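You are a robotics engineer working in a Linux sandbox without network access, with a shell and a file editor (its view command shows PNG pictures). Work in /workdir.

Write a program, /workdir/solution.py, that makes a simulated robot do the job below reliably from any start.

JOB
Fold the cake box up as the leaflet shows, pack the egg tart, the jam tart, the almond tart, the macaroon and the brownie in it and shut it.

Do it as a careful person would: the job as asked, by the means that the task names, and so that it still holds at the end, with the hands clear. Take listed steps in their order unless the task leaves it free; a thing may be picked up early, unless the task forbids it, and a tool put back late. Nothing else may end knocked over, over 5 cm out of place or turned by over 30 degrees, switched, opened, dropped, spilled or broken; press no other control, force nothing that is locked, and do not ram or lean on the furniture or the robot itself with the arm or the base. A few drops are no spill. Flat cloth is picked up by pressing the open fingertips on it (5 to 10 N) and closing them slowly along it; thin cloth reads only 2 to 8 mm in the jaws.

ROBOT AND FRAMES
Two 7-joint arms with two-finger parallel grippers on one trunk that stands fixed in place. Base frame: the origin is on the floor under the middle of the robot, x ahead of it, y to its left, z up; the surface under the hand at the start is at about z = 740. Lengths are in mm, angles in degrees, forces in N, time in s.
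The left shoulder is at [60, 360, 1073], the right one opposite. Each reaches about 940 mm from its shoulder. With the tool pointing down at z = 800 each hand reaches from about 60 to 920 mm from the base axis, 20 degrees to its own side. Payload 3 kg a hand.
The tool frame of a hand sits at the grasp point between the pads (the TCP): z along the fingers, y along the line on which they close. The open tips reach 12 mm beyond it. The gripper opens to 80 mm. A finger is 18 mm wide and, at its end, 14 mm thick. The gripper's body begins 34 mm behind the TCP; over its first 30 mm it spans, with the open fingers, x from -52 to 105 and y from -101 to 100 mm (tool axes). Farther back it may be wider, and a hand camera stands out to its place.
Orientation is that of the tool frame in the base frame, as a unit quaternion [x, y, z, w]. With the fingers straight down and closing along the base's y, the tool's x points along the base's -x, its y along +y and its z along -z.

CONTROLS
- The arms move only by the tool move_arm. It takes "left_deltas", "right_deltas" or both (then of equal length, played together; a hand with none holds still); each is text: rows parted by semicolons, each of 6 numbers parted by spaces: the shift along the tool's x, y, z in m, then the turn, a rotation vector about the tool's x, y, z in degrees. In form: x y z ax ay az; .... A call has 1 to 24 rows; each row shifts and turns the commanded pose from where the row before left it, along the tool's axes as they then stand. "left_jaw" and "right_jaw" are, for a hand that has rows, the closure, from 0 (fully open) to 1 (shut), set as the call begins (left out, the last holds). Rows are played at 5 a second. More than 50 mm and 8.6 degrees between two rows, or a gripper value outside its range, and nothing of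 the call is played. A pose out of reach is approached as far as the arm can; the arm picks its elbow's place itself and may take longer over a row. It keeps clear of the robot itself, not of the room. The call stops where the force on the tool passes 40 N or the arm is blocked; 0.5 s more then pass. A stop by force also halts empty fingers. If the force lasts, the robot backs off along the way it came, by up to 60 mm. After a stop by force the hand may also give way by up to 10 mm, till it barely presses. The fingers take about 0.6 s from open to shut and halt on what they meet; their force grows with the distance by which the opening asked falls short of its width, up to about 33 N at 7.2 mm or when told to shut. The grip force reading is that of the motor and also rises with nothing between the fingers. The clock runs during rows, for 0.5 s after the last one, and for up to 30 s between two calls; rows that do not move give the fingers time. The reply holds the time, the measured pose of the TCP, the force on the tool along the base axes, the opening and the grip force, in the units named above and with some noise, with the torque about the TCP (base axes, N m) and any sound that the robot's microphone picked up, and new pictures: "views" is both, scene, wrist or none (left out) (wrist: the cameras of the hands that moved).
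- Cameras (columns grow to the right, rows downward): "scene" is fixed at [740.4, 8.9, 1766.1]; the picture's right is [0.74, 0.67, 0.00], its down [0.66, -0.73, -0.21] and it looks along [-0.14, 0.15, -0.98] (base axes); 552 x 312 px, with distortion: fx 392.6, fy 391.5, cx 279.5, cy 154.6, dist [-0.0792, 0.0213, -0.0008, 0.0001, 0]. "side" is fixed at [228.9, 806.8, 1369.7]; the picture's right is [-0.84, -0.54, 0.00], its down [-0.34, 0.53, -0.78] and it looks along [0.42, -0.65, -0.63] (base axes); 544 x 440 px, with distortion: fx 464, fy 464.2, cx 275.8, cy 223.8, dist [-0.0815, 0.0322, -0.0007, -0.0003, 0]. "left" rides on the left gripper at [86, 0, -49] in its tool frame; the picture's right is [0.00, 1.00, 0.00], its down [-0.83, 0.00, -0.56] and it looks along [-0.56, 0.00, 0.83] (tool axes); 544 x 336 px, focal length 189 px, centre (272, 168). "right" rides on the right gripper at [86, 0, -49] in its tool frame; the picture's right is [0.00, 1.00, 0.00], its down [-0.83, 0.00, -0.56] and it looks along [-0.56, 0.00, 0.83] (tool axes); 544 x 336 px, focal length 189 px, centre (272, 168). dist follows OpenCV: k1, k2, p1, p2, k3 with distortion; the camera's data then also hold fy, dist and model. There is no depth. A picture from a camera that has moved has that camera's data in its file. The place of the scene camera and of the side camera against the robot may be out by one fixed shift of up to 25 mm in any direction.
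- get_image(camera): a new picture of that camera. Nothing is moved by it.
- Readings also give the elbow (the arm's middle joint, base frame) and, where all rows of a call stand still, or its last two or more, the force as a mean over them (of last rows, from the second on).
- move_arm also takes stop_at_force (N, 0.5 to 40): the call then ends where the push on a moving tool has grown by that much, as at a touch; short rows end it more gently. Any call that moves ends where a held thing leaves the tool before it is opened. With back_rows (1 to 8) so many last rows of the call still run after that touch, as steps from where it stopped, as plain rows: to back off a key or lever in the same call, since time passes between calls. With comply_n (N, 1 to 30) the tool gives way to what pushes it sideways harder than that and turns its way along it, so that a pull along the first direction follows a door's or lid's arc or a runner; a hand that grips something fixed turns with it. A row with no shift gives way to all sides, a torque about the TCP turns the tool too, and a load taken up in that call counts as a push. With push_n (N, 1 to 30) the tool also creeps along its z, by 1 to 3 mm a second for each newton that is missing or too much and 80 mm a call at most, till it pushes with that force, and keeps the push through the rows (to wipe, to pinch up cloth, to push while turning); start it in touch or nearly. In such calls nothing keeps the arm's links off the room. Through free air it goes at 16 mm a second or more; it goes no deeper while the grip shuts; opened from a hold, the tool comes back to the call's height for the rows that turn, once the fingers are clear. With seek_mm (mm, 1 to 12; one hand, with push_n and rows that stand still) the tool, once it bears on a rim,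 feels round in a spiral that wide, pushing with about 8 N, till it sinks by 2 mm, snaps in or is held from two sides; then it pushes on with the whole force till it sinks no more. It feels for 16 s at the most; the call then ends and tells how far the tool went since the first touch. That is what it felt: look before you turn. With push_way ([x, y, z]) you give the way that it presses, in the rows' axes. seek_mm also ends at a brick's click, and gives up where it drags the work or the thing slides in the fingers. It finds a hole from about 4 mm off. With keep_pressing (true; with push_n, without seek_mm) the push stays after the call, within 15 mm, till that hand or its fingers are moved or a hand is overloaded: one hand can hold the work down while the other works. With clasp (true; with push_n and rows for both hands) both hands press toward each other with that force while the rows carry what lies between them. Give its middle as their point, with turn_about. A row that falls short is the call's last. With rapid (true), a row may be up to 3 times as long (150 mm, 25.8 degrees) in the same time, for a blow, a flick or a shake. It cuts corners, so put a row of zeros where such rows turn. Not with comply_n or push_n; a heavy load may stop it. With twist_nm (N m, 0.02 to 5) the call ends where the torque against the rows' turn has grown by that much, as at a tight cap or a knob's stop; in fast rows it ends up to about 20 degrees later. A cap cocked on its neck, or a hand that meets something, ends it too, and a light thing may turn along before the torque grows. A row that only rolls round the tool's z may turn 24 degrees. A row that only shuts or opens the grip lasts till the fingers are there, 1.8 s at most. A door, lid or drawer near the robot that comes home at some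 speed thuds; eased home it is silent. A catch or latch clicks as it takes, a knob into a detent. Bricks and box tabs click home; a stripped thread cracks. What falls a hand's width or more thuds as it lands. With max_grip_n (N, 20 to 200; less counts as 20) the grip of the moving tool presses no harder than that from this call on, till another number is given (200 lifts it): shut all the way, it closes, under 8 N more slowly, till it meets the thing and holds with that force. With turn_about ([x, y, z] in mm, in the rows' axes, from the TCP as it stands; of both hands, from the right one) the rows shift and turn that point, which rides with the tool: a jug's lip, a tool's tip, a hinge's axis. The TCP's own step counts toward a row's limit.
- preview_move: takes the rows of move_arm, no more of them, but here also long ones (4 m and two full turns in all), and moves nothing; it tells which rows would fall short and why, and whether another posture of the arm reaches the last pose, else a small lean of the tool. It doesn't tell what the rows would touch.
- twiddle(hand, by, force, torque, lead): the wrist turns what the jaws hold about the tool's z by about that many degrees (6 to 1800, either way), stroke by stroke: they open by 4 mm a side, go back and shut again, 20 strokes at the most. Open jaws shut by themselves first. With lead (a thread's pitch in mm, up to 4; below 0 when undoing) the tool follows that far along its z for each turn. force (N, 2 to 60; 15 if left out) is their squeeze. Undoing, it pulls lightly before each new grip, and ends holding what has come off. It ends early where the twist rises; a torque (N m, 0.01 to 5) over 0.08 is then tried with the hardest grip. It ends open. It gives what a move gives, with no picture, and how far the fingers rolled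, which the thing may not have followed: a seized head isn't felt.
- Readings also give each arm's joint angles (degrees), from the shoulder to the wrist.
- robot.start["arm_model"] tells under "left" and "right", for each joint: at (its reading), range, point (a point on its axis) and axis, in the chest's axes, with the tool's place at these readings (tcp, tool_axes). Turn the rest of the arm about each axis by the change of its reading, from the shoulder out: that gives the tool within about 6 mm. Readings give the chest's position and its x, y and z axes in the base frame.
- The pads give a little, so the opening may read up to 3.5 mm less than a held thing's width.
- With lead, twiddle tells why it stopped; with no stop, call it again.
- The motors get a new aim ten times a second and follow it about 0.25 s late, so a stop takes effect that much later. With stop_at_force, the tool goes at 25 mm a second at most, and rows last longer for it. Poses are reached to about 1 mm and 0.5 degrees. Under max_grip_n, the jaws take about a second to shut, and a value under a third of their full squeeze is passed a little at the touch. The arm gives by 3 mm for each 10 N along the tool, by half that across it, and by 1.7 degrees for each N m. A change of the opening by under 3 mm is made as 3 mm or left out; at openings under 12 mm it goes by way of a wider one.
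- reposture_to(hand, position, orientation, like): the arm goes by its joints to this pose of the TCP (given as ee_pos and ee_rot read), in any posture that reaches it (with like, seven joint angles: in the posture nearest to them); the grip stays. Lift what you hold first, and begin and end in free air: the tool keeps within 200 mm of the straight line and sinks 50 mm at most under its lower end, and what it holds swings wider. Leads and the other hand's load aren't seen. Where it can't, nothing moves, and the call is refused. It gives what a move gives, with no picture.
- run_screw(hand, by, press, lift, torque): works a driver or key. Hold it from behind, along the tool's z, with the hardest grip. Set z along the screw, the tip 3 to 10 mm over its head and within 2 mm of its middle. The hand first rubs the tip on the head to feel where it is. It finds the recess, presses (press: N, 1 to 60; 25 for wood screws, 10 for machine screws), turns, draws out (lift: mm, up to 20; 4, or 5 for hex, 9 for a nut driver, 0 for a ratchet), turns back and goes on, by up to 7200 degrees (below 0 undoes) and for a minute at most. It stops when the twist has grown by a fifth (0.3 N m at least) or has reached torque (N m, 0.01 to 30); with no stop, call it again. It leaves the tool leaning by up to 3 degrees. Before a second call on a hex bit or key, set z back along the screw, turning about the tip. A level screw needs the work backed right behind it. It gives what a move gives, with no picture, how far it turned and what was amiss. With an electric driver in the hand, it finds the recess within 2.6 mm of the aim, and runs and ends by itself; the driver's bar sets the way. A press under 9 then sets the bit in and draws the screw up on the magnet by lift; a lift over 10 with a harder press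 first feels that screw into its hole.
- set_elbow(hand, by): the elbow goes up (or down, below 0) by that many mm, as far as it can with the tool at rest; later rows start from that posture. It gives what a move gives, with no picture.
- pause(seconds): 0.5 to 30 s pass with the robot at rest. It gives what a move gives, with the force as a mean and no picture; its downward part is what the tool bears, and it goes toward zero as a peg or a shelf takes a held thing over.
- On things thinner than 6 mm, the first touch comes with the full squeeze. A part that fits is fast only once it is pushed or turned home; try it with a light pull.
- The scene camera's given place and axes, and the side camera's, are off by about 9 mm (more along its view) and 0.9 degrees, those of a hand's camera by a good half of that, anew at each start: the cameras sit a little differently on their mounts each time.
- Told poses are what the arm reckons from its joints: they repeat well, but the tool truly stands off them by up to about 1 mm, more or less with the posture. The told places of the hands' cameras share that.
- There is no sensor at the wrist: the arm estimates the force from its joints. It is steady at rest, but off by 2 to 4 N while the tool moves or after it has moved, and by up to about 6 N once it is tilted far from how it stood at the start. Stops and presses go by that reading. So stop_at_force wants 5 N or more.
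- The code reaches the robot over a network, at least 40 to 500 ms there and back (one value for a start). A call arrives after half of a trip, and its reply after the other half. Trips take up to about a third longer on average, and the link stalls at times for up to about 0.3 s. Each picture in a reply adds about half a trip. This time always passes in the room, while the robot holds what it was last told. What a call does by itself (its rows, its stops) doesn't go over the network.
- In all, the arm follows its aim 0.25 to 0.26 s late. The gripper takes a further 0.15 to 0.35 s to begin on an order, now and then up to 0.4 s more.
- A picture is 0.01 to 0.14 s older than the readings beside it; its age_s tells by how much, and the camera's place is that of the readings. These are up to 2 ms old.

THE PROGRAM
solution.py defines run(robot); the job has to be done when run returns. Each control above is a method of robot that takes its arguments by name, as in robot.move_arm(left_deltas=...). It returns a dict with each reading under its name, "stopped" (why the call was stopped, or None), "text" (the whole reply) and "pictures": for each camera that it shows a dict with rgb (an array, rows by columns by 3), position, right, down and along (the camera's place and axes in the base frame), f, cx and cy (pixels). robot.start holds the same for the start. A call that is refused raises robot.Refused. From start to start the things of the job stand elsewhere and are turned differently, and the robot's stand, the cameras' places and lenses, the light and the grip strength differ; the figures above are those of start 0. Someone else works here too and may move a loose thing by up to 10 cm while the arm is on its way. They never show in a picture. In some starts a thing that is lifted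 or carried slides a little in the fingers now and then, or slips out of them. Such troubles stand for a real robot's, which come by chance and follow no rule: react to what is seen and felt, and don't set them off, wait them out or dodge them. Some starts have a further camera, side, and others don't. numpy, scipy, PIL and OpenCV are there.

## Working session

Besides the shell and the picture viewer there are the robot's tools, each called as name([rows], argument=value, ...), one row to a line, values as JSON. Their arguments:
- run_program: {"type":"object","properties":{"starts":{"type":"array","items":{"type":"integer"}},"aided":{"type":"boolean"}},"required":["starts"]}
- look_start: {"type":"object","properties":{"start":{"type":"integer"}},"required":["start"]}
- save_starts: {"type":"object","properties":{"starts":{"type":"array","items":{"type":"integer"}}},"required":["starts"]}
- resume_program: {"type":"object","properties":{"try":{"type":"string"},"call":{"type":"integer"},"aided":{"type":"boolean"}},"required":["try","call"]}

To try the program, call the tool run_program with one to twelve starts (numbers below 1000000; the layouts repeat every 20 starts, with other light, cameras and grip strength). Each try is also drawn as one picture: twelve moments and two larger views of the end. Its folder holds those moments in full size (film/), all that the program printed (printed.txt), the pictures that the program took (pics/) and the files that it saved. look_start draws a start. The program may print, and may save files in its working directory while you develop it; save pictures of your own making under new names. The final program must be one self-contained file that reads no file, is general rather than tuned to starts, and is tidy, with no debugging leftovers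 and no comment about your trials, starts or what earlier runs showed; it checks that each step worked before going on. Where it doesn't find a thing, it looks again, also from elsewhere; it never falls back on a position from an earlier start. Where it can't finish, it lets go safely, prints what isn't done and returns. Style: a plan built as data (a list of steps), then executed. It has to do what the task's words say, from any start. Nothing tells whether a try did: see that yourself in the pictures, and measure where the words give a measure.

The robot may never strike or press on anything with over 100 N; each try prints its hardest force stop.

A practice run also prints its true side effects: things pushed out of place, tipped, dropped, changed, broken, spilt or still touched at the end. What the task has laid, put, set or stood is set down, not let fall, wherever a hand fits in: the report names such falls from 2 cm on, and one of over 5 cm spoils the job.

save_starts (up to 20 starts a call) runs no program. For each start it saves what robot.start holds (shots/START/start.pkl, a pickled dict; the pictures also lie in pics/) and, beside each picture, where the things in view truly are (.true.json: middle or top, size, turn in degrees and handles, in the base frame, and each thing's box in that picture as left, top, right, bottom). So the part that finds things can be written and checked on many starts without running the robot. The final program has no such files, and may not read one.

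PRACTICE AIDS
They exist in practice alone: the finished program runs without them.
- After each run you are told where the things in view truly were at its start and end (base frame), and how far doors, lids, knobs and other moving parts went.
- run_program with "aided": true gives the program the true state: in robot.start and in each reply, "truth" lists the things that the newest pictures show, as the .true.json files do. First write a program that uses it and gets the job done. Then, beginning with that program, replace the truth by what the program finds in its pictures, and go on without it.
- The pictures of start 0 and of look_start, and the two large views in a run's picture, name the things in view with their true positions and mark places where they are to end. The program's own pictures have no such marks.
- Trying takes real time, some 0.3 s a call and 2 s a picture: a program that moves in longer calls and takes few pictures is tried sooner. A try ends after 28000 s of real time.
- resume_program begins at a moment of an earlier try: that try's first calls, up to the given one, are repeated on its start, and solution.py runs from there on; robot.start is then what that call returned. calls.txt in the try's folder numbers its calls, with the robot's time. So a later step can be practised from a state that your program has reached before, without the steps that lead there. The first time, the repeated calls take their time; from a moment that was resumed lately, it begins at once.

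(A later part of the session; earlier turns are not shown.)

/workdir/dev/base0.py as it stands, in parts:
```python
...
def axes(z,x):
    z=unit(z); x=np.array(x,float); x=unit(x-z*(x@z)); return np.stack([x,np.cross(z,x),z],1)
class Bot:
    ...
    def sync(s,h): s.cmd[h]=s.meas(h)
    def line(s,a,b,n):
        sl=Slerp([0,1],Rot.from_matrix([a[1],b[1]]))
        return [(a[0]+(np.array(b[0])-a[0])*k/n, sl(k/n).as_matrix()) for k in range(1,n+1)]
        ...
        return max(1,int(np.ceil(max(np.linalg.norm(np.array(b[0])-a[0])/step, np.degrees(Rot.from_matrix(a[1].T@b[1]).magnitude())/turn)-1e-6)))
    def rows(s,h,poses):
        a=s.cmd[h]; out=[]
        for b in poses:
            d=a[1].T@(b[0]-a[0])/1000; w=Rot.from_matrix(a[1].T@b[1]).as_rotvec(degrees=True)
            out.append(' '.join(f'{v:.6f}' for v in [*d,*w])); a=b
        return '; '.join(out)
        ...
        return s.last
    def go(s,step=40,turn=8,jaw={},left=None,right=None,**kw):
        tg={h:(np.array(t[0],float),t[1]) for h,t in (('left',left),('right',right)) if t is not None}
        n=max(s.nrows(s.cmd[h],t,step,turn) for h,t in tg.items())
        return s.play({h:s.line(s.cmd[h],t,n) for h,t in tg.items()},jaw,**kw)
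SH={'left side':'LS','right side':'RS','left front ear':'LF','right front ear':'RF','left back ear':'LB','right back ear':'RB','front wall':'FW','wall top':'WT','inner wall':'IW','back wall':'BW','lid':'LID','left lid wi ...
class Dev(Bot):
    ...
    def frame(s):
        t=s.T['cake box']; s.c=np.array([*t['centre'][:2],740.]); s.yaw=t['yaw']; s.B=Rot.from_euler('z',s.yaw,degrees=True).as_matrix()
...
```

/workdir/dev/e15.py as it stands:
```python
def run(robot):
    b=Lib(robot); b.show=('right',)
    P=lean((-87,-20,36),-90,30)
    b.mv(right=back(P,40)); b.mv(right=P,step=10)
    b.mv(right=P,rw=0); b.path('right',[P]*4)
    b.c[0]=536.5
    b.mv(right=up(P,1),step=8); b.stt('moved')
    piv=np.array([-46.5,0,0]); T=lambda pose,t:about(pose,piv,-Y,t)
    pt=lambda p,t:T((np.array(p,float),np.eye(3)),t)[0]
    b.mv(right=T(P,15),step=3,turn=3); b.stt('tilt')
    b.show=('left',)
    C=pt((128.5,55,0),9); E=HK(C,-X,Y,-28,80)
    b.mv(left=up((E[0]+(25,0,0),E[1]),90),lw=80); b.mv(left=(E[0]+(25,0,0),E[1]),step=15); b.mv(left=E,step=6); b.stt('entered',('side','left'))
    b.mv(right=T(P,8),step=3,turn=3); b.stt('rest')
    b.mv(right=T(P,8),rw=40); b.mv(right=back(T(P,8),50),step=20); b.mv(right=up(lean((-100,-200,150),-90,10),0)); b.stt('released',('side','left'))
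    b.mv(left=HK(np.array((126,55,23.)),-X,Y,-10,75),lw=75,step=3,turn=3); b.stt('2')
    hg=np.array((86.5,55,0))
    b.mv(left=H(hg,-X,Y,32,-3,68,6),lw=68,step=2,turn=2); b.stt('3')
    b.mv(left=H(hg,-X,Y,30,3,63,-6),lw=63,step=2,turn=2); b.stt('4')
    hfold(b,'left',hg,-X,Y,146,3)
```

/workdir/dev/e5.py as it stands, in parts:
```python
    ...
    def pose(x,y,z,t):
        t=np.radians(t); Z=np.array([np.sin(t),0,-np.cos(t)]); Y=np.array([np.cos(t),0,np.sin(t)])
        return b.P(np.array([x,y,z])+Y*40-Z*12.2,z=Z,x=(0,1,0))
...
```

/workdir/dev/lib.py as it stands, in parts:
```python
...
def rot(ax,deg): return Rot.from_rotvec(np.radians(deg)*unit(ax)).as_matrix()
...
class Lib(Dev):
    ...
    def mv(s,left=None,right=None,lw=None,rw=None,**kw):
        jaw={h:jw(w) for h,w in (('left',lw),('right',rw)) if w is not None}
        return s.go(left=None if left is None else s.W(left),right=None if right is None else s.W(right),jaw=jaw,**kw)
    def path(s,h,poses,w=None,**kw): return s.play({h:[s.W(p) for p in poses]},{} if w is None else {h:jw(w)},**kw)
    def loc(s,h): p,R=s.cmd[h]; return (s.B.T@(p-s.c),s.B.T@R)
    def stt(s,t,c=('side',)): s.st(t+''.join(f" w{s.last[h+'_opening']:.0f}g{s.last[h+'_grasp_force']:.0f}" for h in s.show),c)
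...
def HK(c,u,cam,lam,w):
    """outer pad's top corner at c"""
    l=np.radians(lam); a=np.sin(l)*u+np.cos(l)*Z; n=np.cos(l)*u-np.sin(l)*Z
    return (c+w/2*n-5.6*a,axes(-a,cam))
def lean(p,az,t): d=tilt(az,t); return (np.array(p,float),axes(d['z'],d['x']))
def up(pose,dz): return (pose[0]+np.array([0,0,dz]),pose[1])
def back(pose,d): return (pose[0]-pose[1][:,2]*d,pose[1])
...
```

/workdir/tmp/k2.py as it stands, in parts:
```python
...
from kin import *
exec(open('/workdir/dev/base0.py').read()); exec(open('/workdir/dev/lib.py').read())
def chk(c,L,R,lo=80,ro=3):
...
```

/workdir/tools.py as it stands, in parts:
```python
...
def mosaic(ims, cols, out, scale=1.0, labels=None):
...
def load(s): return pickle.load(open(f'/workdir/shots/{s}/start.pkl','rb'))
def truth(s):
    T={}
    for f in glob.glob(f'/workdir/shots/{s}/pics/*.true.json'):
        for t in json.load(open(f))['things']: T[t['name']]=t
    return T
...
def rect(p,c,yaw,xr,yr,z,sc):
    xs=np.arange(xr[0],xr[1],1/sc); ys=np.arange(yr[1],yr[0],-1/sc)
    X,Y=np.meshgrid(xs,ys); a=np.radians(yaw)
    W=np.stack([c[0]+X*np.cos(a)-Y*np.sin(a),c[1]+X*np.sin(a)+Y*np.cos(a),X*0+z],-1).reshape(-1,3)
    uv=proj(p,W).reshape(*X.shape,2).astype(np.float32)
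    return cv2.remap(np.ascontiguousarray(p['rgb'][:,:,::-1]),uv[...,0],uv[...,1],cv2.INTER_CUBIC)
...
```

```bash
cd /workdir
cat > tmp/edge.py <<'E'
import sys; sys.path.insert(0,'/workdir')
from tools import *
for s in range(20):
    p=load(s)['pictures']['scene']; T=truth(s)
    im=rect(p,(0,0),0,(280,600),(-450,550),740,0.5).astype(float)
    g=cv2.GaussianBlur(im,(0,0),1); d=np.linalg.norm(g[:,2:]-g[:,:-2],axis=2); ok=(im.sum(2)>0)[:,1:-1]
    d[~ok]=np.nan; m=np.nanmedian(d,0); i=np.nanargmax(m)
    b=T['cake box']; br=T.get('brown pastry board',{}).get('centre')
    ps=np.array([T[n]['centre'] for n in('egg tart','jam tart','almond tart','macaroon','brownie') if n in T])
    print(s,'edge',280+2*(i+1),round(m[i]),'box',b['centre'][:2],b['yaw'],'board',br and br[:2],'pastry x',ps[:,0].min(),ps[:,0].max(),'y',ps[:,1].min(),ps[:,1].max())
E
python3 tmp/edge.py 2>/dev/null; python3 -c "
from tools import *
a=load(0)['arm_model']; print(a['right']['range'])"
```

```text
0 edge 404 26 box [657.0, 213.0] 13.0 board None pastry x 517.0 688.0 y -121.0 -35.0
1 edge 444 36 box [657.0, 222.0] -12.0 board [651.0, -76.0] pastry x 562.0 736.0 y -118.0 -26.0
2 edge 312 47 box [520.0, 210.0] -7.0 board None pastry x 497.0 668.0 y -123.0 -38.0
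3 edge 404 50 box [626.0, 154.0] 6.0 board [600.0, -130.0] pastry x 515.0 685.0 y -172.0 -88.0
4 edge 412 39 box [695.0, 115.0] 24.0 board [658.0, -177.0] pastry x 569.0 743.0 y -219.0 -125.0
5 edge 388 40 box [649.0, 260.0] -9.0 board [650.0, -30.0] pastry x 565.0 735.0 y -72.0 12.0
6 edge 394 40 box [656.0, 215.0] 21.0 board [567.0, -97.0] pastry x 477.0 651.0 y -139.0 -44.0
7 edge 342 76 box [730.0, 172.0] -18.0 board [695.0, -125.0] pastry x 607.0 780.0 y -167.0 -78.0
8 edge 398 31 box [580.0, 60.0] -18.0 board [584.0, -229.0] pastry x 499.0 669.0 y -271.0 -185.0
9 edge 468 21 box [663.0, 216.0] -3.0 board [697.0, -74.0] pastry x 609.0 782.0 y -122.0 -33.0
10 edge 484 21 box [660.0, 58.0] 0.0 board [700.0, -230.0] pastry x 615.0 785.0 y -272.0 -188.0
11 edge 488 47 box [726.0, 272.0] -3.0 board [700.0, -30.0] pastry x 615.0 785.0 y -72.0 12.0
12 edge 342 16 box [612.0, 265.0] 15.0 board [498.0, -60.0] pastry x 413.0 584.0 y -102.0 -14.0
13 edge 340 36 box [622.0, 159.0] 3.0 board None pastry x 463.0 635.0 y -165.0 -76.0
14 edge 404 13 box [598.0, 71.0] 8.0 board [685.0, -221.0] pastry x 601.0 775.0 y -263.0 -170.0
15 edge 396 34 box [637.0, 223.0] -2.0 board None pastry x 547.0 718.0 y -116.0 -30.0
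16 edge 404 44 box [696.0, 121.0] -14.0 board [650.0, -180.0] pastry x 565.0 735.0 y -222.0 -138.0
17 edge 382 16 box [558.0, 112.0] -12.0 board [590.0, -179.0] pastry x 503.0 675.0 y -221.0 -133.0
18 edge 474 34 box [716.0, 162.0] 7.0 board [663.0, -171.0] pastry x 578.0 751.0 y -213.0 -123.0
19 edge 386 31 box [644.0, 59.0] 0.0 board None pastry x 523.0 694.0 y -272.0 -186.0
[[-164.0, 164.0], [-99.0, 99.0], [-164.0, 164.0], [6.0, 174.0], [-164.0, 164.0], [-33.0, 179.0], [-209.0, 119.0]]
```

```bash
cd /workdir; cat >> dev/lib.py <<'E'
def leanc(p,sy,t):
    """lean toward sy*Y, camera on the lower (outer) side"""
    t=np.radians(t); return (np.array(p,float),axes((0,-sy*np.sin(t),-np.cos(t)),(0,sy,0)))
def tipat(pose): return (pose[0]-12.2*pose[1][:,2],pose[1])
HAND={1:'left',-1:'right'}
def one(b,h,pose,w=None,**kw): return b.mv(**{h:pose,h[0]+'w':w},**kw)
def park(b,h):
    sy=1 if h=='left' else -1
    p=b.loc(h); one(b,h,up(p,max(0,110-p[0][2])),step=30); one(b,h,leanc((0,sy*210,170),sy,15))
def pinch(b,sx,sy,y=None,t=20,dx=0):
    h=HAND[sy]; P=leanc((sx*(86.5+dx),y if y is not None else (70 if sy>0 else -58),41),sy,t)
    one(b,h,back(P,70),44); one(b,h,back(P,30),step=20); one(b,h,P,step=10); one(b,h,P,0); b.path(h,[P]*3)
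    return P
def unpinch(b,h):
    P=b.loc(h); one(b,h,P,40); one(b,h,back(P,70),step=20)
def ear(b,sx,sy,top=155,log=()):
    h=HAND[sy]; hg=np.array([sx*86.5,sy*88.2,0])
    def at(ph,gap=0):
        a=np.radians(ph); e=np.array([-sx*np.sin(a),sy*np.cos(a),0]); n=np.array([-sx*np.cos(a),-sy*np.sin(a),0])
        sup=16*abs(n[0])+9*abs(n[1])
        return tipat(leanc(hg+36*e-(1.5+sup+gap)*n+30*Z,sy,10+15*np.clip(ph/150,0,1)))
    one(b,h,up(at(-12,10),70),0); one(b,h,at(-12,10),step=15)
    for a0,a1 in ((-12,45),(45,90),(90,top)):
        b.path(h,[at(a) for a in np.linspace(a0,a1,9)[1:]])
        if log: b.stt(f'ear{a1}',log)
    b.path(h,[at(a) for a in np.linspace(top,100,6)[1:]]+[up(at(100),d) for d in(10,25,50,75)])
E
cat > dev/e16.py <<'E'
def run(robot):
    b=Lib(robot); b.show=('left','right'); lg=('side',)
    P=pinch(b,-1,1,dx=4); b.c[0]+=60; P=(P[0]+(4,0,0),P[1]); one(b,'left',P,step=8); one(b,'left',up(P,-3),step=2); b.stt('moved')
    ear(b,-1,-1,log=lg); unpinch(b,'left'); b.stt('LF'); b.frame()
    P=pinch(b,1,1,dx=0); one(b,'left',up(P,-3),step=2)
    ear(b,1,-1,log=lg); unpinch(b,'left'); b.stt('RF'); b.frame(); park(b,'left')
    P=pinch(b,1,-1,dx=0); one(b,'right',up(P,-3),step=2)
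    ear(b,1,1); unpinch(b,'right'); b.stt('RB'); b.frame()
    P=pinch(b,-1,-1,dx=0); one(b,'right',up(P,-3),step=2)
    ear(b,-1,1); unpinch(b,'right'); park(b,'right'); park(b,'left'); b.stt('LB',('side','scene'))
E
./mk e16 530 90; for p in "410 320" "530 320" "410 100"; do echo $p; python3 mock.py $p 2>&1 | cut -c1-220 | tail -8; done
```

```text
mock ok 63 calls
410 320
MOCK call 57 ['left'] clear (0, 'l4', 'l5') err 0 lim 13 floor (111, 'cam') [array([ -95.,  -69.,   87.,  161.,   85.,   91., -166.])]
MOCK call 58 ['right'] clear (3, 'l4', 'l5') err 0 lim 44 floor (32, 'cam') [array([ 43.,  46.,  22., 108., -23.,  11., -11.])]
MOCK call 59 ['right'] clear (2, 'l4', 'l5') err 0 lim 48 floor (98, 'cam') [array([ 36.,  36.,  28., 116., -21.,  15., -13.])]
MOCK call 60 ['right'] clear (2, 'l4', 'l5') err 0 lim 48 floor (104, 'cam') [array([ 36.,  35.,  28., 117., -21.,  15., -14.])]
MOCK call 61 ['right'] clear (2, 'l4', 'l5') err 0 lim 46 floor (174, 'cam') [array([  9.,  21.,  42., 128., -10.,  25., -33.])]
MOCK call 62 ['left'] clear (2, 'l4', 'l5') err 0 lim 13 floor (111, 'cam') [array([ -95.,  -69.,   87.,  161.,   85.,   91., -166.])]
MOCK call 63 ['left'] clear (2, 'l4', 'l5') err 0 lim 28 floor (174, 'cam') [array([-117.,  -70.,   83.,  146.,   75.,   92., -172.])]
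mock ok 63 calls
530 320
mock ok 63 calls
410 100
MOCK call 1 ['left'] clear (120, '', '') err 0 lim 3 floor (101, 'cam') [array([  36.,   -8.,    1.,  171.,   72.,   17., -122.])]
MOCK call 52 ['left'] clear (117, 'l6', 'l5') err 5 lim 0 floor (124, 'cam') [array([ -30.,  -59.,   84.,  174.,   90.,   64., -118.])]
mock ok 63 calls
```

```bash
cd /workdir; tail -1 runs/026_start10/calls.txt
```

```text
154 186.6 s get_image
```

resume_program(try="026_start10", call=154, aided=true)

```text
start 10: the program crashed; ended at 206 s after 12 calls; force stops 0; side effects: tart box left side is still touched; picture: runs/027_start10/film.png
truly, at the start (base frame, mm): cake box middle [660.0, 58.0, 741.0], turned 0.0 degrees; egg tart middle [615.0, -188.0, 761.0], turned -90.0 degrees; cake box inside top [660.0, 60.0, 743.0], turned 0.0 degrees; jam tart middle [615.0, -272.0, 761.0], turned -86.0 degrees; almond tart middle [700.0, -188.0, 761.0], turned -82.0 degrees; macaroon middle [700.0, -272.0, 762.0], turned -78.0 degrees; brownie middle [785.0, -230.0, 761.0], turned -74.0 degrees; brown pastry board middle [700.0, -230.0, 745.0], turned -90.0 degrees; cake box back wall middle [661.0, 174.0, 741.0], turned to -0.0 degrees (shut 90.0, open 0.0); cake box left back ear middle [551.0, 175.0, 741.0], turned to 0.0 degrees (shut 90.0, open 0.0); cake box lid middle [662.0, 285.0, 741.0], turned to 0.0 degrees (shut 90.0, open 0.0); cake box right back ear middle [772.0, 173.0, 741.0], turned to 0.0 degrees (shut 90.0, open 0.0); cake box left lid wing middle [561.0, 289.0, 741.0], turned to 0.0 degrees (shut 90.0, open 0.0); red napkin middle [668.0, -627.0, 768.0], its own corners [[647.0, -597.0, 741.0], [666.0, -751.0, 741.0], [764.0, -563.0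, 767.0], [682.0, -478.0, 749.0]], 21% lying open; cake box left side middle [550.0, 59.0, 741.0], turned to 0.0 degrees (shut 90.0, open 0.0); cake box right lid wing middle [763.0, 287.0, 741.0], turned to 0.0 degrees (shut 90.0, open 0.0)
truly, at the end (base frame, mm): cake box middle [592.0, 90.0, 742.0], turned 0.0 degrees; egg tart middle [615.0, -188.0, 761.0], turned -90.0 degrees; cake box inside top [592.0, 91.0, 743.0], turned 0.0 degrees; jam tart middle [615.0, -272.0, 761.0], turned -86.0 degrees; almond tart middle [700.0, -188.0, 761.0], turned -82.0 degrees; macaroon middle [700.0, -272.0, 762.0], turned -78.0 degrees; brownie middle [785.0, -230.0, 761.0], turned -74.0 degrees; cake box left back ear middle [501.0, 204.0, 765.0], turned to -9.3 degrees (shut 90.0, open 0.0); cake box left side middle [505.0, 90.0, 766.0], turned to 90.1 degrees (shut 90.0, open 0.0); cake box back wall middle [592.0, 205.0, 742.0], turned to 0.0 degrees (shut 90.0, open 0.0); cake box left front ear middle [500.0, -27.0, 766.0], turned to -9.3 degrees (shut 90.0, open 0.0); cake box left lid wing middle [491.0, 319.0, 742.0], turned to 0.0 degrees (shut 90.0, open 0.0); cake box lid middle [592.0, 316.0, 742.0], turned to -0.0 degrees (shut 90.0, open 0.0); cake box right back ear middle [685.0, 205.0, 765.0], turned to 0.0 degrees (shut 90.0, open 0.0); cake box right side middle [685.0, 89.0, 765.0], turned to 74.5 degrees (shut 90.0, open 0.0); cake box inner wall middle [591.0, -81.0, 742.0], turned to -0.0 degrees (shut 90.0, open 0.0)
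truly, parts that move: cake box back wall turns from 90 (shut) to 0 (open) degrees: -0 at the start, -0.2 to -0 on the way, 0 at the end; cake box left back ear turns from 90 (shut) to 0 (open) degrees: 0 at the start, -9.4 to 0 on the way, -9.3 at the end; cake box lid turns from 90 (shut) to 0 (open) degrees: 0 at the start, 0 to 0 on the way, -0 at the end; cake box right back ear turns from 90 (shut) to 0 (open) degrees: 0 at the start, 0 to 0.3 on the way, 0 at the end; cake box left lid wing turns from 90 (shut) to 0 (open) degrees: 0 at the start, 0 to 0 on the way, 0 at the end; cake box left side turns from 90 (shut) to 0 (open) degrees: 0 at the start, 0 to 90.5 on the way, 90.1 at the end; cake box right lid wing turns from 90 (shut) to 0 (open) degrees: 0 at the start, 0 to 0 on the way, 0 at the end; cake box left front ear turns from 90 (shut) to 0 (open) degrees: -9.4 at the start, -9.4 to -9.3 on the way, -9.3 at the end
moved w3g43 w40g0 | [591.0, 90.0, 742.0] 0.0 0 LB=-9 LS=90 LF=-9 RS=74 |  e[ 0.  -0.1  3.7][ 0.2  0.2 -0.1] l[-86.5  69.9  41.7] F[-3.5 -0.1  9.4] e[-0.3  0.   0.1][0. 0. 0.] r[-154.7 -198.2  150.3] F[-1.  -0.1 -0.7]
NOTE right hand out of reach, approached as far as the arm can: row 7 (row 7: joint 7 at its end (1 is at the shoulder); short by 3.0 mm and 6.0 degrees) [-25.6, 33.4, 40.5, 141.6, -9.2, 8.7, -71.8] [120.2, 69.1, -88.2, 139.5, 87.3, 76.3, 118.7]
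NOTE right hand out of reach, approached as far as the arm can: row 1 (row 1: joint 7 at its end (1 is at the shoulder); short by 6.0 mm and 8.0 degrees) [-25.6, 33.4, 40.5, 141.6, -9.2, 8.7, -71.8] [120.2, 70.5, -88.5, 139.4, 88.0, 77.5, 118.8]
Traceback (most recent call last):
  File "solution.py", line 141, in run
    ear(b,-1,-1,log=lg); unpinch(b,'left'); b.stt('LF'); b.frame()
    ~~~^^^^^^^^^^^^^^^^
  File "solution.py", line 135, in ear
    b.path(h,[at(a) for a in np.linspace(a0,a1,9)[1:]])
    ~~~~~~^^^^^^^^^^^^^^^^^^^^^^^^^^^^^^^^^^^^^^^^^^^^^
  File "solution.py", line 87, in path
    def path(s,h,poses,w=None,**kw): return s.play({h:[s.W(p) for p in poses]},{} if w is None else {h:jw(w)},**kw)
                                            ~~~~~~^^^^^^^^^^^^^^^^^^^^^^^^^^^^^^^^^^^^^^^^^^^^^^^^^^^^^^^^^^^^^^^^^
  File "solution.py", line 31, in play
    s.last=s.r.move_arm(**args)
           ~~~~~~~~~~~~^^^^^^^^
Refused: row 1 steps farther than a row can; nothing moved
```

```bash
cd /workdir; python3 - <<'E'
s=open('dev/base0.py').read()
a=s.index("    def line(s"); z=s.index("    def rows(s")
s=s[:a]+'''    def split(s,h,R):
        z=R[:,2]; ax=np.cross([0,0,-1.],z); n=np.linalg.norm(ax); sw=ax/n*np.arctan2(n,-z[2]) if n>1e-9 else np.zeros(3)
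        x=Rot.from_rotvec(-sw).apply(R[:,0]); mid=np.radians(-45 if h=='left' else 45)
        return np.r_[sw,(np.arctan2(-x[1],-x[0])-mid+np.pi)%(2*np.pi)-np.pi+mid]
    def line(s,h,b,n):
        a=s.cmd[h]; u,v=s.split(h,a[1]),s.split(h,b[1]); out=[]
        for k in range(1,n+1):
            w=u+(v-u)*k/n
            out.append((a[0]+(b[0]-a[0])*k/n,(Rot.from_rotvec(w[:3])*Rot.from_rotvec([0,0,w[3]])).as_matrix()@np.diag([-1.,1,-1])))
        return out
    def nrows(s,h,b,step,turn):
        a=s.cmd[h]
        return max(1,int(np.ceil(max(np.linalg.norm(b[0]-a[0])/step,np.degrees(np.linalg.norm(s.split(h,a[1])-s.split(h,b[1])))/turn)-1e-6)))
'''+s[z:]
s=s.replace("s.nrows(s.cmd[h],t,step,turn)","s.nrows(h,t,step,turn)").replace("s.line(s.cmd[h],t,n)","s.line(h,t,n)").replace("step=40,turn=8","step=40,turn=7")
open('dev/base0.py','w').write(s)
E
./mk e16 530 90
```

```text
mock ok 63 calls
```

resume_program(try="026_start10", call=154, aided=true)

```text
start 10: the program ran to its end; ended at 313 s after 77 calls; force stops 0; side effects: none; picture: runs/028_start10/film.png
truly, at the start (base frame, mm): cake box middle [660.0, 58.0, 741.0], turned 0.0 degrees; egg tart middle [615.0, -188.0, 761.0], turned -90.0 degrees; cake box inside top [660.0, 60.0, 743.0], turned 0.0 degrees; jam tart middle [615.0, -272.0, 761.0], turned -86.0 degrees; almond tart middle [700.0, -188.0, 761.0], turned -82.0 degrees; macaroon middle [700.0, -272.0, 762.0], turned -78.0 degrees; brownie middle [785.0, -230.0, 761.0], turned -74.0 degrees; brown pastry board middle [700.0, -230.0, 745.0], turned -90.0 degrees; cake box back wall middle [661.0, 174.0, 741.0], turned to -0.0 degrees (shut 90.0, open 0.0); cake box left back ear middle [551.0, 175.0, 741.0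], turned to 0.0 degrees (shut 90.0, open 0.0); cake box lid middle [662.0, 285.0, 741.0], turned to 0.0 degrees (shut 90.0, open 0.0); cake box right back ear middle [772.0, 173.0, 741.0], turned to 0.0 degrees (shut 90.0, open 0.0); cake box left lid wing middle [561.0, 289.0, 741.0], turned to 0.0 degrees (shut 90.0, open 0.0); red napkin middle [668.0, -627.0, 768.0], its own corners [[647.0, -597.0, 741.0], [666.0, -751.0, 741.0], [764.0, -563.0, 767.0], [682.0, -478.0, 749.0]], 21% lying open; cake box left side middle [550.0, 59.0, 741.0], turned to 0.0 degrees (shut 90.0, open 0.0); cake box right lid wing middle [763.0, 287.0, 741.0], turned to 0.0 degrees (shut 90.0, open 0.0)
truly, at the end (base frame, mm): cake box middle [592.0, 89.0, 742.0], turned 0.0 degrees; egg tart middle [615.0, -188.0, 761.0], turned -90.0 degrees; cake box inside top [592.0, 90.0, 743.0], turned 0.0 degrees; jam tart middle [615.0, -272.0, 761.0], turned -86.0 degrees; almond tart middle [700.0, -188.0, 761.0], turned -82.0 degrees; macaroon middle [700.0, -272.0, 762.0], turned -78.0 degrees; brownie middle [785.0, -230.0, 761.0], turned -74.0 degrees; cake box lid middle [592.0, 315.0, 741.0], turned to 0.0 degrees (shut 90.0, open 0.0); cake box inner wall middle [592.0, -82.0, 742.0], turned to -0.0 degrees (shut 90.0, open 0.0); cake box wall top middle [592.0, -55.0, 742.0], turned to -0.0 degrees (shut 90.0, open 0.0); cake box right front ear middle [657.0, -6.0, 772.0], turned to 77.1 degrees (shut 90.0, open 0.0); cake box right back ear middle [659.0, 182.0, 772.0], turned to 77.9 degrees (shut 90.0, open 0.0); cake box left front ear middle [531.0, -5.0, 769.0], turned to 79.7 degrees (shut 90.0, open 0.0); cake box front wall middle [592.0, -27.0, 742.0], turned to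 0.1 degrees (shut 90.0, open 0.0); cake box back wall middle [592.0, 204.0, 742.0], turned to -0.0 degrees (shut 90.0, open 0.0); cake box left back ear middle [529.0, 183.0, 768.0], turned to 77.0 degrees (shut 90.0, open 0.0)
truly, parts that move: cake box back wall turns from 90 (shut) to 0 (open) degrees: -0 at the start, -0.2 to 0.1 on the way, -0 at the end; cake box left back ear turns from 90 (shut) to 0 (open) degrees: 0 at the start, -9.3 to 149.5 on the way, 77 at the end; cake box lid turns from 90 (shut) to 0 (open) degrees: 0 at the start, 0 to 0.2 on the way, 0 at the end; cake box right back ear turns from 90 (shut) to 0 (open) degrees: 0 at the start, 0 to 150.7 on the way, 77.9 at the end; cake box left lid wing turns from 90 (shut) to 0 (open) degrees: 0 at the start, 0 to 0 on the way, 0 at the end; cake box left side turns from 90 (shut) to 0 (open) degrees: 0 at the start, 0 to 90.2 on the way, 83.3 at the end; cake box right lid wing turns from 90 (shut) to 0 (open) degrees: 0 at the start, 0 to 0.1 on the way, 0.1 at the end; cake box right side turns from 90 (shut) to 0 (open) degrees: 74.8 at the start, 74.5 to 90.1 on the way, 75 at the end
moved w3g44 w40g0 | [591.0, 89.0, 742.0] 0.0 0 LB=-9 LS=90 LF=-9 RS=74 |  e[ 0.4 -0.5  2.9][ 0.   0.1 -0.1] l[-86.1  69.5  40.9] F[-3.8 -0.7  8.4] e[-0.3  0.   0.1][0. 0. 0.] r[-154.7 -198.2  150.3] F[-0.6  0.  -1. ]
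ear45 w3g44 w0g34 | [593.0, 90.0, 742.0] 1.0 0 LF=37 LB=-9 LS=90 |  e[ 0.8 -0.4  2.9][0.1 0.1 0.5] l[-85.7  69.6  40.9] F[ 0.1 -2.4  7.5] e[-0.6 -0.1 -0.3][ 0.2 -0.3  0.2] r[ -75.2 -130.4   41.5] F[-1.1  1.3  1.5]
ear90 w3g44 w0g34 | [592.0, 90.0, 742.0] 0.0 0 LF=90 LB=-9 LS=90 |  e[ 0.7 -0.4  2.8][ 0.2 -0.1  0.2] l[-85.8  69.6  40.8] F[ 0.  -1.1  7.3] e[-0.5  0.3 -0. ][-0.3 -0.2  0.5] r[ -51.  -102.4   41.5] F[0.  0.5 2.1]
ear155 w3g44 w0g35 | [592.0, 89.0, 742.0] 0.0 0 LF=153 LB=-9 LS=90 RS=74 |  e[ 0.6 -0.3  2.8][ 0.1 -0.  -0. ] l[-85.9  69.7  40.8] F[-0.8 -1.   7.1] e[-1.2 -0.1 -0.5][-0.3 -0.2  0.4] r[-54.5 -69.2  40.6] F[ 0.5 -1.3 -0.7]
LF w40g0 w0g35 | [592.0, 89.0, 742.0] 0.0 0 LB=-9 LF=80 LS=83 |  e[-0.1 -0.4  0.2][-0.2  0.2 -0. ] l[-86.6  93.5 104. ] F[ 0.4  0.4 -0.9] e[-1.4 -0.  -1.1][ 0.1 -0.1  0.1] r[-50.2 -99.1 115.4] F[-1.5  0.5  0.8]
ear45 w3g44 w0g34 | [591.0, 90.0, 742.0] -1.0 0 RF=40 RS=89 LF=80 |  e[ 0.6 -1.4  3.4][ 0.   0.2 -0.4] l[87.1 68.6 41.4] F[-0.7  0.4  7.7] e[-1.1 -0.  -0. ][-0.1 -0.3  0.4] r[  73.5 -130.3   41.8] F[ 1.9  0.2 -0.8]
ear90 w3g44 w0g34 | [592.0, 89.0, 741.0] 0.0 0 RF=89 RS=89 LF=80 |  e[ 0.7 -1.3  3.4][ 0.   0.2 -0.1] l[87.2 68.7 41.4] F[ 0.4 -0.3  7.1] e[-1.3  0.8 -0.5][-0.  -0.1  0.2] r[  49.2 -101.9   41. ] F[ 0.1 -0.4 -1.9]
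ear155 w3g44 w0g34 | [592.0, 89.0, 742.0] 0.0 0 RF=148 RS=90 LF=80 LS=83 |  e[ 0.8 -1.2  3.4][ 0.1  0.1 -0.1] l[87.3 68.8 41.4] F[0.4 0.4 6.1] e[-1.3  0.7 -0.1][0.  0.2 0. ] r[ 52.  -68.4  41. ] F[-0.1  1.2 -0.6]
RF w40g0 w0g34 | [592.0, 89.0, 742.0] 0.0 0 RF=77 RS=75 LF=80 |  e[-0.6 -0.6 -0.5][0.  0.3 0. ] l[ 85.9  93.3 103.3] F[ 0.8 -2.  -0.4] e[-1.   0.1 -1.4][ 0.2 -0.2 -0. ] r[ 47.8 -99.  115.1] F[0.6 2.6 0.7]
RB w0g35 w40g0 | [592.0, 89.0, 742.0] 0.0 0 RF=77 RB=78 RS=75 LF=80 LB=-9 |  e[ 0.2 -0.6 -0.7][-0.4  0.2  0.1] l[ 49.   98.5 115.8] F[ 0.7 -0.1 -0.9] e[-1.6  0.8 -0.5][-0.  -0.1  0.1] r[ 84.9 -81.1 103.3] F[2.2 1.1 0. ]
LB w0g34 w40g0 | [592.0, 89.0, 742.0] 0.0 0 RF=77 RB=78 LF=80 LB=77 |  e[ 0.7 -0.3 -0.8][-0.4 -0.  -0.3] l[  0.7 209.7 169.2] F[ 0.3 -1.5 -0.6] e[-0.2 -0.1 -0.7][ 0.  -0.1  0.3] r[  -0.2 -210.1  169.3] F[-0.2  1.6 -0.2]
```

```bash
cd /workdir
cat >> dev/lib.py <<'E'
def holdpose(y=50,z=3,t=16):
    t=np.radians(t); R=axes((0,-np.sin(t),-np.cos(t)),X); R=rot(Y,-8)@R
    return tipat((np.array([0,y+14,z],float)-14*np.array([0,np.cos(t),-np.sin(t)]),R))
def ramp(T,r,ph,t,x):
    a=np.radians(ph); e=np.array([0,-np.cos(a),np.sin(a)]); n=np.array([0,np.sin(a),np.cos(a)]); P=lean((0,0,0),-90,t)
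    return tipat((np.array([x,T[0],T[1]])+r*e-(1.5+9*abs(n@P[1][:,0]))*n,P[1]))
E
cat > dev/e17.py <<'E'
def run(robot):
    b=Lib(robot); b.show=('left','right')
    P=pinch(b,-1,1); one(b,'left',up(P,38),step=8); b.stt('lift')
    R0=tipat(lean((-50,-183,9),-90,50)); R1=(R0[0]+(0,-30,0),R0[1])
    one(b,'right',up(R1,130),0); one(b,'right',up(R1,20),step=25); one(b,'right',R1,step=8); one(b,'right',R0,step=6); b.stt('under',('side','right'))
    one(b,'left',up(P,8),step=8); unpinch(b,'left'); b.stt('rest')
    one(b,'left',up(b.loc('left'),40),0); one(b,'left',holdpose(z=100)); one(b,'left',holdpose(z=25),step=20); one(b,'left',holdpose(z=3),step=5);one(b,'left',holdpose(z=-6),step=2); b.stt('held')
    T=(-91.6,1.5)
    for a0,a1 in((12,40),(40,65),(65,88)):
        b.path('right',[ramp(T,80,a,50,-50) for a in np.linspace(a0,a1,8)]); b.stt(f'fw{a1}')
    T=(-89,50)
    for a0,a1 in((90,130),(130,170),(170,205)):
        b.path('right',[ramp(T,36,a,50-10*(a-90)/115,-50) for a in np.linspace(a0,a1,8)]); b.stt(f'iw{a1}',('side','right'))
    b.path('right',[ramp(T,40,a,45,-50) for a in np.linspace(200,100,8)]); p=b.loc('right'); one(b,'right',(p[0]+(0,-70,30),p[1]),step=10); b.stt('rest',('side','right'))
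    one(b,'left',holdpose(z=20),step=5); one(b,'left',holdpose(z=120)); park(b,'left'); b.stt('end',('side','scene'))
E
./mk e17 590 90; tail -1 runs/028_start10/calls.txt
```

```text
MOCK call 23 ['right'] clear (14, 'hand', 'fing') err 0 lim 57 floor (82, 'hand') [array([ 19.,  34.,  18., 117.,  79.,  26.,  49.])]
MOCK call 24 ['right'] clear (1, 'hand', 'cam') err 0 lim 57 floor (65, 'hand') [array([ 21.,  37.,  17., 116.,  77.,  24.,  51.])]
MOCK call 25 ['right'] clear (16, 'hand', 'fing') err 0 lim 52 floor (108, 'hand') [array([ 14.,  28.,  18., 122.,  79.,  31.,  47.])]
mock ok 30 calls
231 312.4 s get_image
```

```bash
cd /workdir; sed -i 's/R=axes((0,-np.sin(t),-np.cos(t)),X); R=rot(Y,-8)@R/R=axes((0,-np.sin(t),-np.cos(t)),-X); R=rot(Y,8)@R/; s/def holdpose(y=50/def holdpose(y=54/; s/np.array(\[0,y+14,z\],float)/np.array([-4,y+14,z],float)/' dev/lib.py; ./mk e17 590 90
```

```text
MOCK call 24 ['right'] clear (16, 'hand', 'cam') err 0 lim 57 floor (65, 'hand') [array([ 21.,  37.,  17., 116.,  77.,  24.,  51.])]
mock ok 30 calls
```

resume_program(try="028_start10", call=231, aided=true)

```text
start 10: the program ran to its end; ended at 385 s after 50 calls; force stops 2, the hardest at 46 N; side effects: none; picture: runs/029_start10/film.png
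truly, at the start (base frame, mm): cake box middle [660.0, 58.0, 741.0], turned 0.0 degrees; egg tart middle [615.0, -188.0, 761.0], turned -90.0 degrees; cake box inside top [660.0, 60.0, 743.0], turned 0.0 degrees; jam tart middle [615.0, -272.0, 761.0], turned -86.0 degrees; almond tart middle [700.0, -188.0, 761.0], turned -82.0 degrees; macaroon middle [700.0, -272.0, 762.0], turned -78.0 degrees; brownie middle [785.0, -230.0, 761.0], turned -74.0 degrees; brown pastry board middle [700.0, -230.0, 745.0], turned -90.0 degrees; cake box back wall middle [661.0, 174.0, 741.0], turned to -0.0 degrees (shut 90.0, open 0.0); cake box left back ear middle [551.0, 175.0, 741.0], turned to 0.0 degrees (shut 90.0, open 0.0); cake box lid middle [662.0, 285.0, 741.0], turned to 0.0 degrees (shut 90.0, open 0.0); cake box right back ear middle [772.0, 173.0, 741.0], turned to 0.0 degrees (shut 90.0, open 0.0); cake box left lid wing middle [561.0, 289.0, 741.0], turned to 0.0 degrees (shut 90.0, open 0.0); red napkin middle [668.0, -627.0, 768.0], its own corners [[647.0, -597.0, 741.0], [666.0, -751.0, 741.0], [764.0, -563.0, 767.0], [682.0, -478.0, 749.0]], 21% lying open; cake box left side middle [550.0, 59.0, 741.0], turned to 0.0 degrees (shut 90.0, open 0.0); cake box right lid wing middle [763.0, 287.0, 741.0], turned to 0.0 degrees (shut 90.0, open 0.0)
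truly, at the end (base frame, mm): cake box middle [596.0, 99.0, 742.0], turned 0.0 degrees; egg tart middle [616.0, -186.0, 761.0], turned -89.0 degrees; cake box inside top [596.0, 101.0, 743.0], turned 0.0 degrees; jam tart middle [615.0, -272.0, 761.0], turned -86.0 degrees; almond tart middle [700.0, -188.0, 761.0], turned -82.0 degrees; macaroon middle [700.0, -272.0, 762.0], turned -78.0 degrees; brownie middle [785.0, -230.0, 761.0], turned -74.0 degrees; cake box inner wall middle [595.0, -22.0, 810.0], turned to 1.5 degrees (shut 90.0, open 0.0); cake box wall top middle [595.0, -22.0, 783.0], turned to 34.9 degrees (shut 90.0, open 0.0); cake box left front ear middle [534.0, 7.0, 769.0], turned to 81.6 degrees (shut 90.0, open 0.0); cake box front wall middle [595.0, -7.0, 761.0], turned to 52.4 degrees (shut 90.0, open 0.0); cake box right front ear middle [660.0, 5.0, 772.0], turned to 77.3 degrees (shut 90.0, open 0.0); cake box left side middle [506.0, 100.0, 765.0], turned to 82.4 degrees (shut 90.0, open 0.0); cake box lid middle [596.0, 326.0, 741.0], turned to 0.0 degrees (shut 90.0, open 0.0); cake box left back ear middle [532.0, 194.0, 769.0], turned to 76.9 degrees (shut 90.0, open 0.0); cake box right back ear middle [663.0, 193.0, 771.0], turned to 77.8 degrees (shut 90.0, open 0.0)
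truly, parts that move: cake box back wall turns from 90 (shut) to 0 (open) degrees: -0 at the start, -0.2 to 2 on the way, -0 at the end; cake box left back ear turns from 90 (shut) to 0 (open) degrees: 0 at the start, -9.3 to 149.5 on the way, 76.9 at the end; cake box lid turns from 90 (shut) to 0 (open) degrees: 0 at the start, 0 to 0.2 on the way, 0 at the end; cake box right back ear turns from 90 (shut) to 0 (open) degrees: 0 at the start, 0 to 150.7 on the way, 77.8 at the end; cake box left lid wing turns from 90 (shut) to 0 (open) degrees: 0 at the start, 0 to 0 on the way, 0 at the end; cake box left side turns from 90 (shut) to 0 (open) degrees: 0 at the start, 0 to 90.4 on the way, 82.4 at the end; cake box right lid wing turns from 90 (shut) to 0 (open) degrees: 0 at the start, 0 to 0.1 on the way, 0.1 at the end; cake box right side turns from 90 (shut) to 0 (open) degrees: 74.8 at the start, 72.2 to 90.1 on the way, 75.2 at the end
 FW=3 LF=80 LS=83 BW=2 RF=77 RB=78 |  e[ 0.3  0.3 -0.7][-0.   0.2  0.2] l[-86.2  94.2 114.1] F[ 0.7 -2.3 -1.1] e[-0.2  0.2 -0.3][ 0.1  0.  -0.3] r[ -50.2 -192.1   16.5] F[0.3 0.7 1.3]
held w0g34 w0g34 | [593.0, 97.0, 741.0] 0.0 0 IW=4 LB=77 WT=4 RB=78 FW=9 LS=83 LF=80 RS=75 |  e[ 0.2 -0.   6.7][ 0.4 -0.   0. ] l[-2.2 57.9 16.2] F[-6.7  0.9 17.4] e[-0.7  0.1 -0. ][ 0.1  0.  -0.3] r[ -50.7 -192.2   16.8] F[-1.1  1.6  0.2]
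fw40 w0g34 w0g34 | [594.0, 98.0, 741.0] 0.0 0 IW=7 WT=9 LB=77 RB=78 LF=80 FW=30 LS=83 RS=75 |  e[1.5 0.8 6.9][ 0.5 -0.2  0.1] l[-0.9 58.7 16.4] F[-4.2  1.1 18.4] e[-0.6  0.3 -0. ][-0.1 -0.  -0.2] r[ -50.6 -168.7   52.7] F[-1.  -1.3 -1.5]
fw65 w0g34 w0g34 | [594.0, 98.0, 741.0] 0.0 0 IW=7 WT=8 LB=77 LF=81 RB=78 FW=53 LS=82 RS=75 |  e[1.5 0.8 6.9][ 0.5 -0.2  0.1] l[-0.9 58.7 16.4] F[-3.9  0.8 18.2] e[-0.6 -0.5  0.3][-0.1 -0.  -0.2] r[ -50.6 -144.    78.1] F[ 0.5 -1.2 -1.8]
fw88 w0g34 w0g34 | [594.0, 98.0, 741.0] 0.0 0 IW=6 WT=8 LF=86 LB=77 RB=78 FW=76 LS=80 RS=72 |  e[1.5 0.8 6.9][ 0.5 -0.2  0.1] l[-0.9 58.7 16.4] F[-4.7  1.8 19.8] e[-0.6 -0.5  0.2][ 0.1  0.  -0.3] r[ -50.6 -111.8   89.2] F[ 0.8 -1.4  2.5]
iw130 w0g34 w0g34 | [594.0, 98.0, 741.0] 0.0 0 IW=12 LF=111 WT=14 LB=77 FW=94 RB=78 LS=80 RS=72 |  e[1.6 0.8 6.9][ 0.5 -0.2  0.1] l[-0.8 58.7 16.4] F[-3.6  0.9 18.5] e[ 0.2 -0.8  1.6][ 0.  -0.2 -0.2] r[-49.8 -77.1  88.9] F[ 1.4 -1.3  4.4]
iw170 w0g34 w0g34 | [594.0, 98.0, 741.0] 0.0 0 LF=109 IW=12 WT=52 FW=94 LB=77 RB=78 LS=79 RS=76 |  e[1.6 0.8 6.9][ 0.5 -0.2  0.1] l[-0.8 58.7 16.4] F[-3.3  0.6 17.7] e[0.1 1.2 4. ][ 0.2 -0.4 -0.1] r[-49.9 -61.8  75.5] F[1.1 1.8 8.7]
STOP stopped in row 8 (right hand): the force on the tool passed its limit at 42 N (the reading
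iw205 w0g34 w0g0 | [595.0, 98.0, 741.0] 0.0 0 LF=112 IW=9 WT=66 FW=93 LB=77 RB=78 LS=83 RS=82 |  e[2.3 1.  8.2][ 0.6 -0.3  0.2] l[-0.1 58.9 17.7] F[-0.8 -0.5  6.4] e[0. 0. 0.][0. 0. 0.] r[-48.4 -60.1  72. ] F[0.3 1.1 5. ]
STOP stopped in row 3 (right hand): the force on the tool passed its limit at 46 N (the reading
rest w0g34 w0g0 | [596.0, 100.0, 741.0] 0.0 0 IW=2 LB=77 WT=35 RB=78 LF=82 FW=52 LS=82 RS=75 |  e[3.2 2.1 9.1][ 0.6 -0.4  0.2] l[ 0.8 60.  18.6] F[-0.5  0.9  2.4] e[ 0.1 -0.6 -2.9][ 0.  -0.1 -0.2] r[ -48.  -129.    99.3] F[2.  2.4 1.3]
end w0g34 w0g0 | [596.0, 99.0, 742.0] 0.0 0 IW=2 WT=35 LF=82 FW=52 RF=77 LS=82 LB=77 RB=78 |  e[ 1.2 -0.9  9. ][ 0.7 -0.6  0.2] l[  1.2 209.1 179. ] F[-0.3 -1.9 -0.4] e[ 0.2 -0.6 -2.9][ 0.   0.1 -0.2] r[ -47.9 -129.    99.3] F[1.  2.7 2. ]
```

```bash
cd /workdir; head -4 runs/029_start10/printed.txt | cut -c1-250; ls runs/029_start10/pics | grep png | tr '\n' ' '; python3 -c "
from tools import *
import glob
f=sorted(glob.glob('runs/029_start10/pics/*right.png')); g=sorted(glob.glob('runs/029_start10/pics/*side.png'))
mosaic([cv2.imread(x) for x in f[-5:]]+[cv2.resize(cv2.imread(g[-1])[170:340,150:420],(544,336))],3,'tmp/a.png',1.0,labels=[x[-14:] for x in f[-5:]]+['side'])"
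```

```text
lift w3g44 w40g0 | [591.0, 89.0, 764.0] 0.0 11 LB=77 LS=80 RB=78 LF=80 |  e[-0.3  0.  -0.5][0.5 0.2 0.1] l[-86.8  70.   78.5] F[-0.1  0.  -2.5] e[0.  0.2 0. ][0. 0. 0.] r[  -0.4 -209.9  169.3] F[-1.1  0.9 -1.3]
under w3g43 w0g34 | [591.0, 89.0, 764.0] 0.0 11 LB=77 LS=80 FW=2 LF=80 RF=77 RB=78 |  e[-0.1  0.3 -0.6][0.3 0.2 0.2] l[-86.6  70.3  78.4] F[ 1.3  0.1 -1.9] e[-0.3 -0.1 -0.2][ 0.1  0.1 -0.3] r[ -50.3 -192.4   16.6] F[ 0.7 -0.9  1. ]
rest w40g0 w0g34 | [593.0, 92.0, 749.0] 0.0 4 IW=2 WT=2 LB=77 FW=3 LF=80 LS=83 BW=2 RF=77 RB=78 |  e[ 0.3  0.3 -0.7][-0.   0.2  0.2] l[-86.2  94.2 114.1] F[ 0.7 -2.3 -1.1] e[-0.2  0.2 -0.3][ 0.1  0.  -0.3] r[ -50.2 -192.1   16.5] F[0.3 0.7 1.3]
held w0g34 w0g34 | [593.0, 97.0, 741.0] 0.0 0 IW=4 LB=77 WT=4 RB=78 FW=9 LS=83 LF=80 RS=75 |  e[ 0.2 -0.   6.7][ 0.4 -0.   0. ] l[-2.2 57.9 16.2] F[-6.7  0.9 17.4] e[-0.7  0.1 -0. ][ 0.1  0.  -0.3] r[ -50.7 -192.2   16.8] F[-1.1  1.6  0.2]
274_scene.png 275_side.png 282_side.png 289_side.png 290_right.png 294_side.png 301_side.png 303_side.png 305_side.png 307_side.png 309_side.png 310_right.png 313_side.png 314_right.png 316_side.png 317_right.png 320_side.png 321_right.png 326_side.png 327_scene.png 
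```

View /workdir/tmp/a.png

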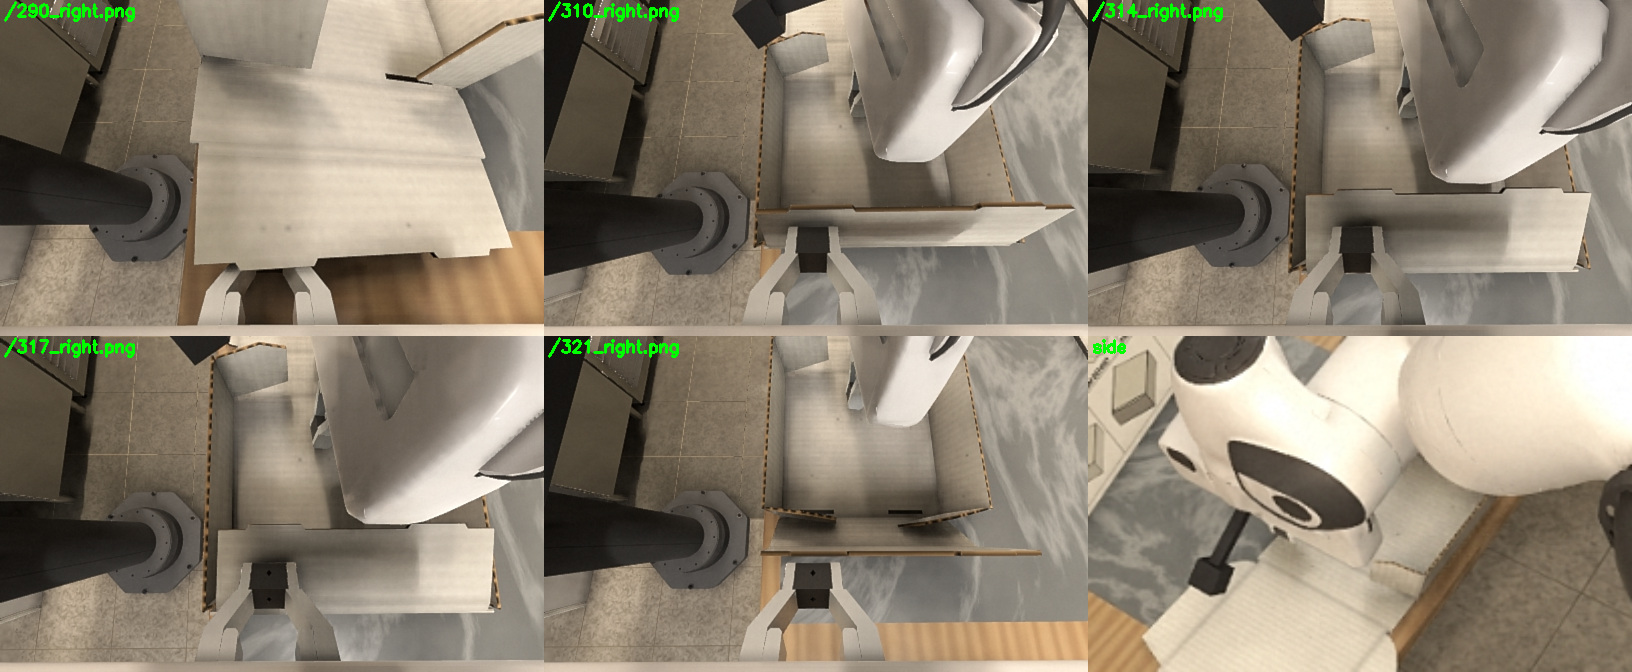

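```bash
cd /workdir
cat > dev/e18.py <<'E'
def run(robot):
    b=Lib(robot); b.show=('left','right')
    P=pinch(b,-1,1,y=35); b.c[1]+=35; one(b,'left',up(P,38),step=8); b.stt('lift')
    xf=-62
    R0=tipat(lean((xf,-185,9),-90,50))
    one(b,'right',up(back(R0,50),110),0); one(b,'right',back(R0,50),step=25); one(b,'right',R0,step=8)
    one(b,'left',up(P,0),step=5); one(b,'left',up(P,-6),step=2); b.stt('held')
    T=(-91.6,1.5)
    for a0,a1 in((12,40),(40,88)):
        b.path('right',[ramp(T,80,a,50,xf) for a in np.linspace(a0,a1,10)]); b.stt(f'fw{a1}',('side','right'))
    T=(-89,50)
    for a0,a1 in((90,130),(130,165),(165,185),(185,205),(205,220)):
        r=b.path('right',[ramp(T,36,a,50-15*(a-90)/130,xf+(a-90)*.2) for a in np.linspace(a0,a1,8)]); b.stt(f'iw{a1}',('side','right'))
        if r['stopped'] or r['right_contact_force'][2]>15: break
    b.path('right',[ramp(T,40,a,45,-40) for a in np.linspace(a1-15,100,8)]); p=b.loc('right'); one(b,'right',(p[0]+(0,-70,30),p[1]),step=10); b.stt('rest',('side','right'))
E
./mk e18 590 90
```

```text
    b.path('right',[ramp(T,40,a,45,-40) for a in np.linspace(a1-15,100,8)]); p=b.loc('right'); one(b,'right',(p[0]+(0,-70,30),p[1]),step=10); b.stt('rest',('side','right'))
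    ~~~~~~^^^^^^^^^^^^^^^^^^^^^^^^^^^^^^^^^^^^^^^^^^^^^^^^^^^^^^^^^^^^^^^^^
  File "solution.py", line 95, in path
    def path(s,h,poses,w=None,**kw): return s.play({h:[s.W(p) for p in poses]},{} if w is None else {h:jw(w)},**kw)
                                            ~~~~~~^^^^^^^^^^^^^^^^^^^^^^^^^^^^^^^^^^^^^^^^^^^^^^^^^^^^^^^^^^^^^^^^^
  File "solution.py", line 39, in play
    s.last=s.r.move_arm(**args)
           ~~~~~~~~~~~~^^^^^^^^
  File "/workdir/mock.py", line 27, in move_arm
    assert np.linalg.norm(r[i,:3])<=.05 and np.linalg.norm(r[i,3:])<=8.6,r[i]
           ^^^^^^^^^^^^^^^^^^^^^^^^^^^^^^^^^^^^^^^^^^^^^^^^^^^^^^^^^^^^^
AssertionError: [ 0. -0. -0.  0. 10. -0.]
```

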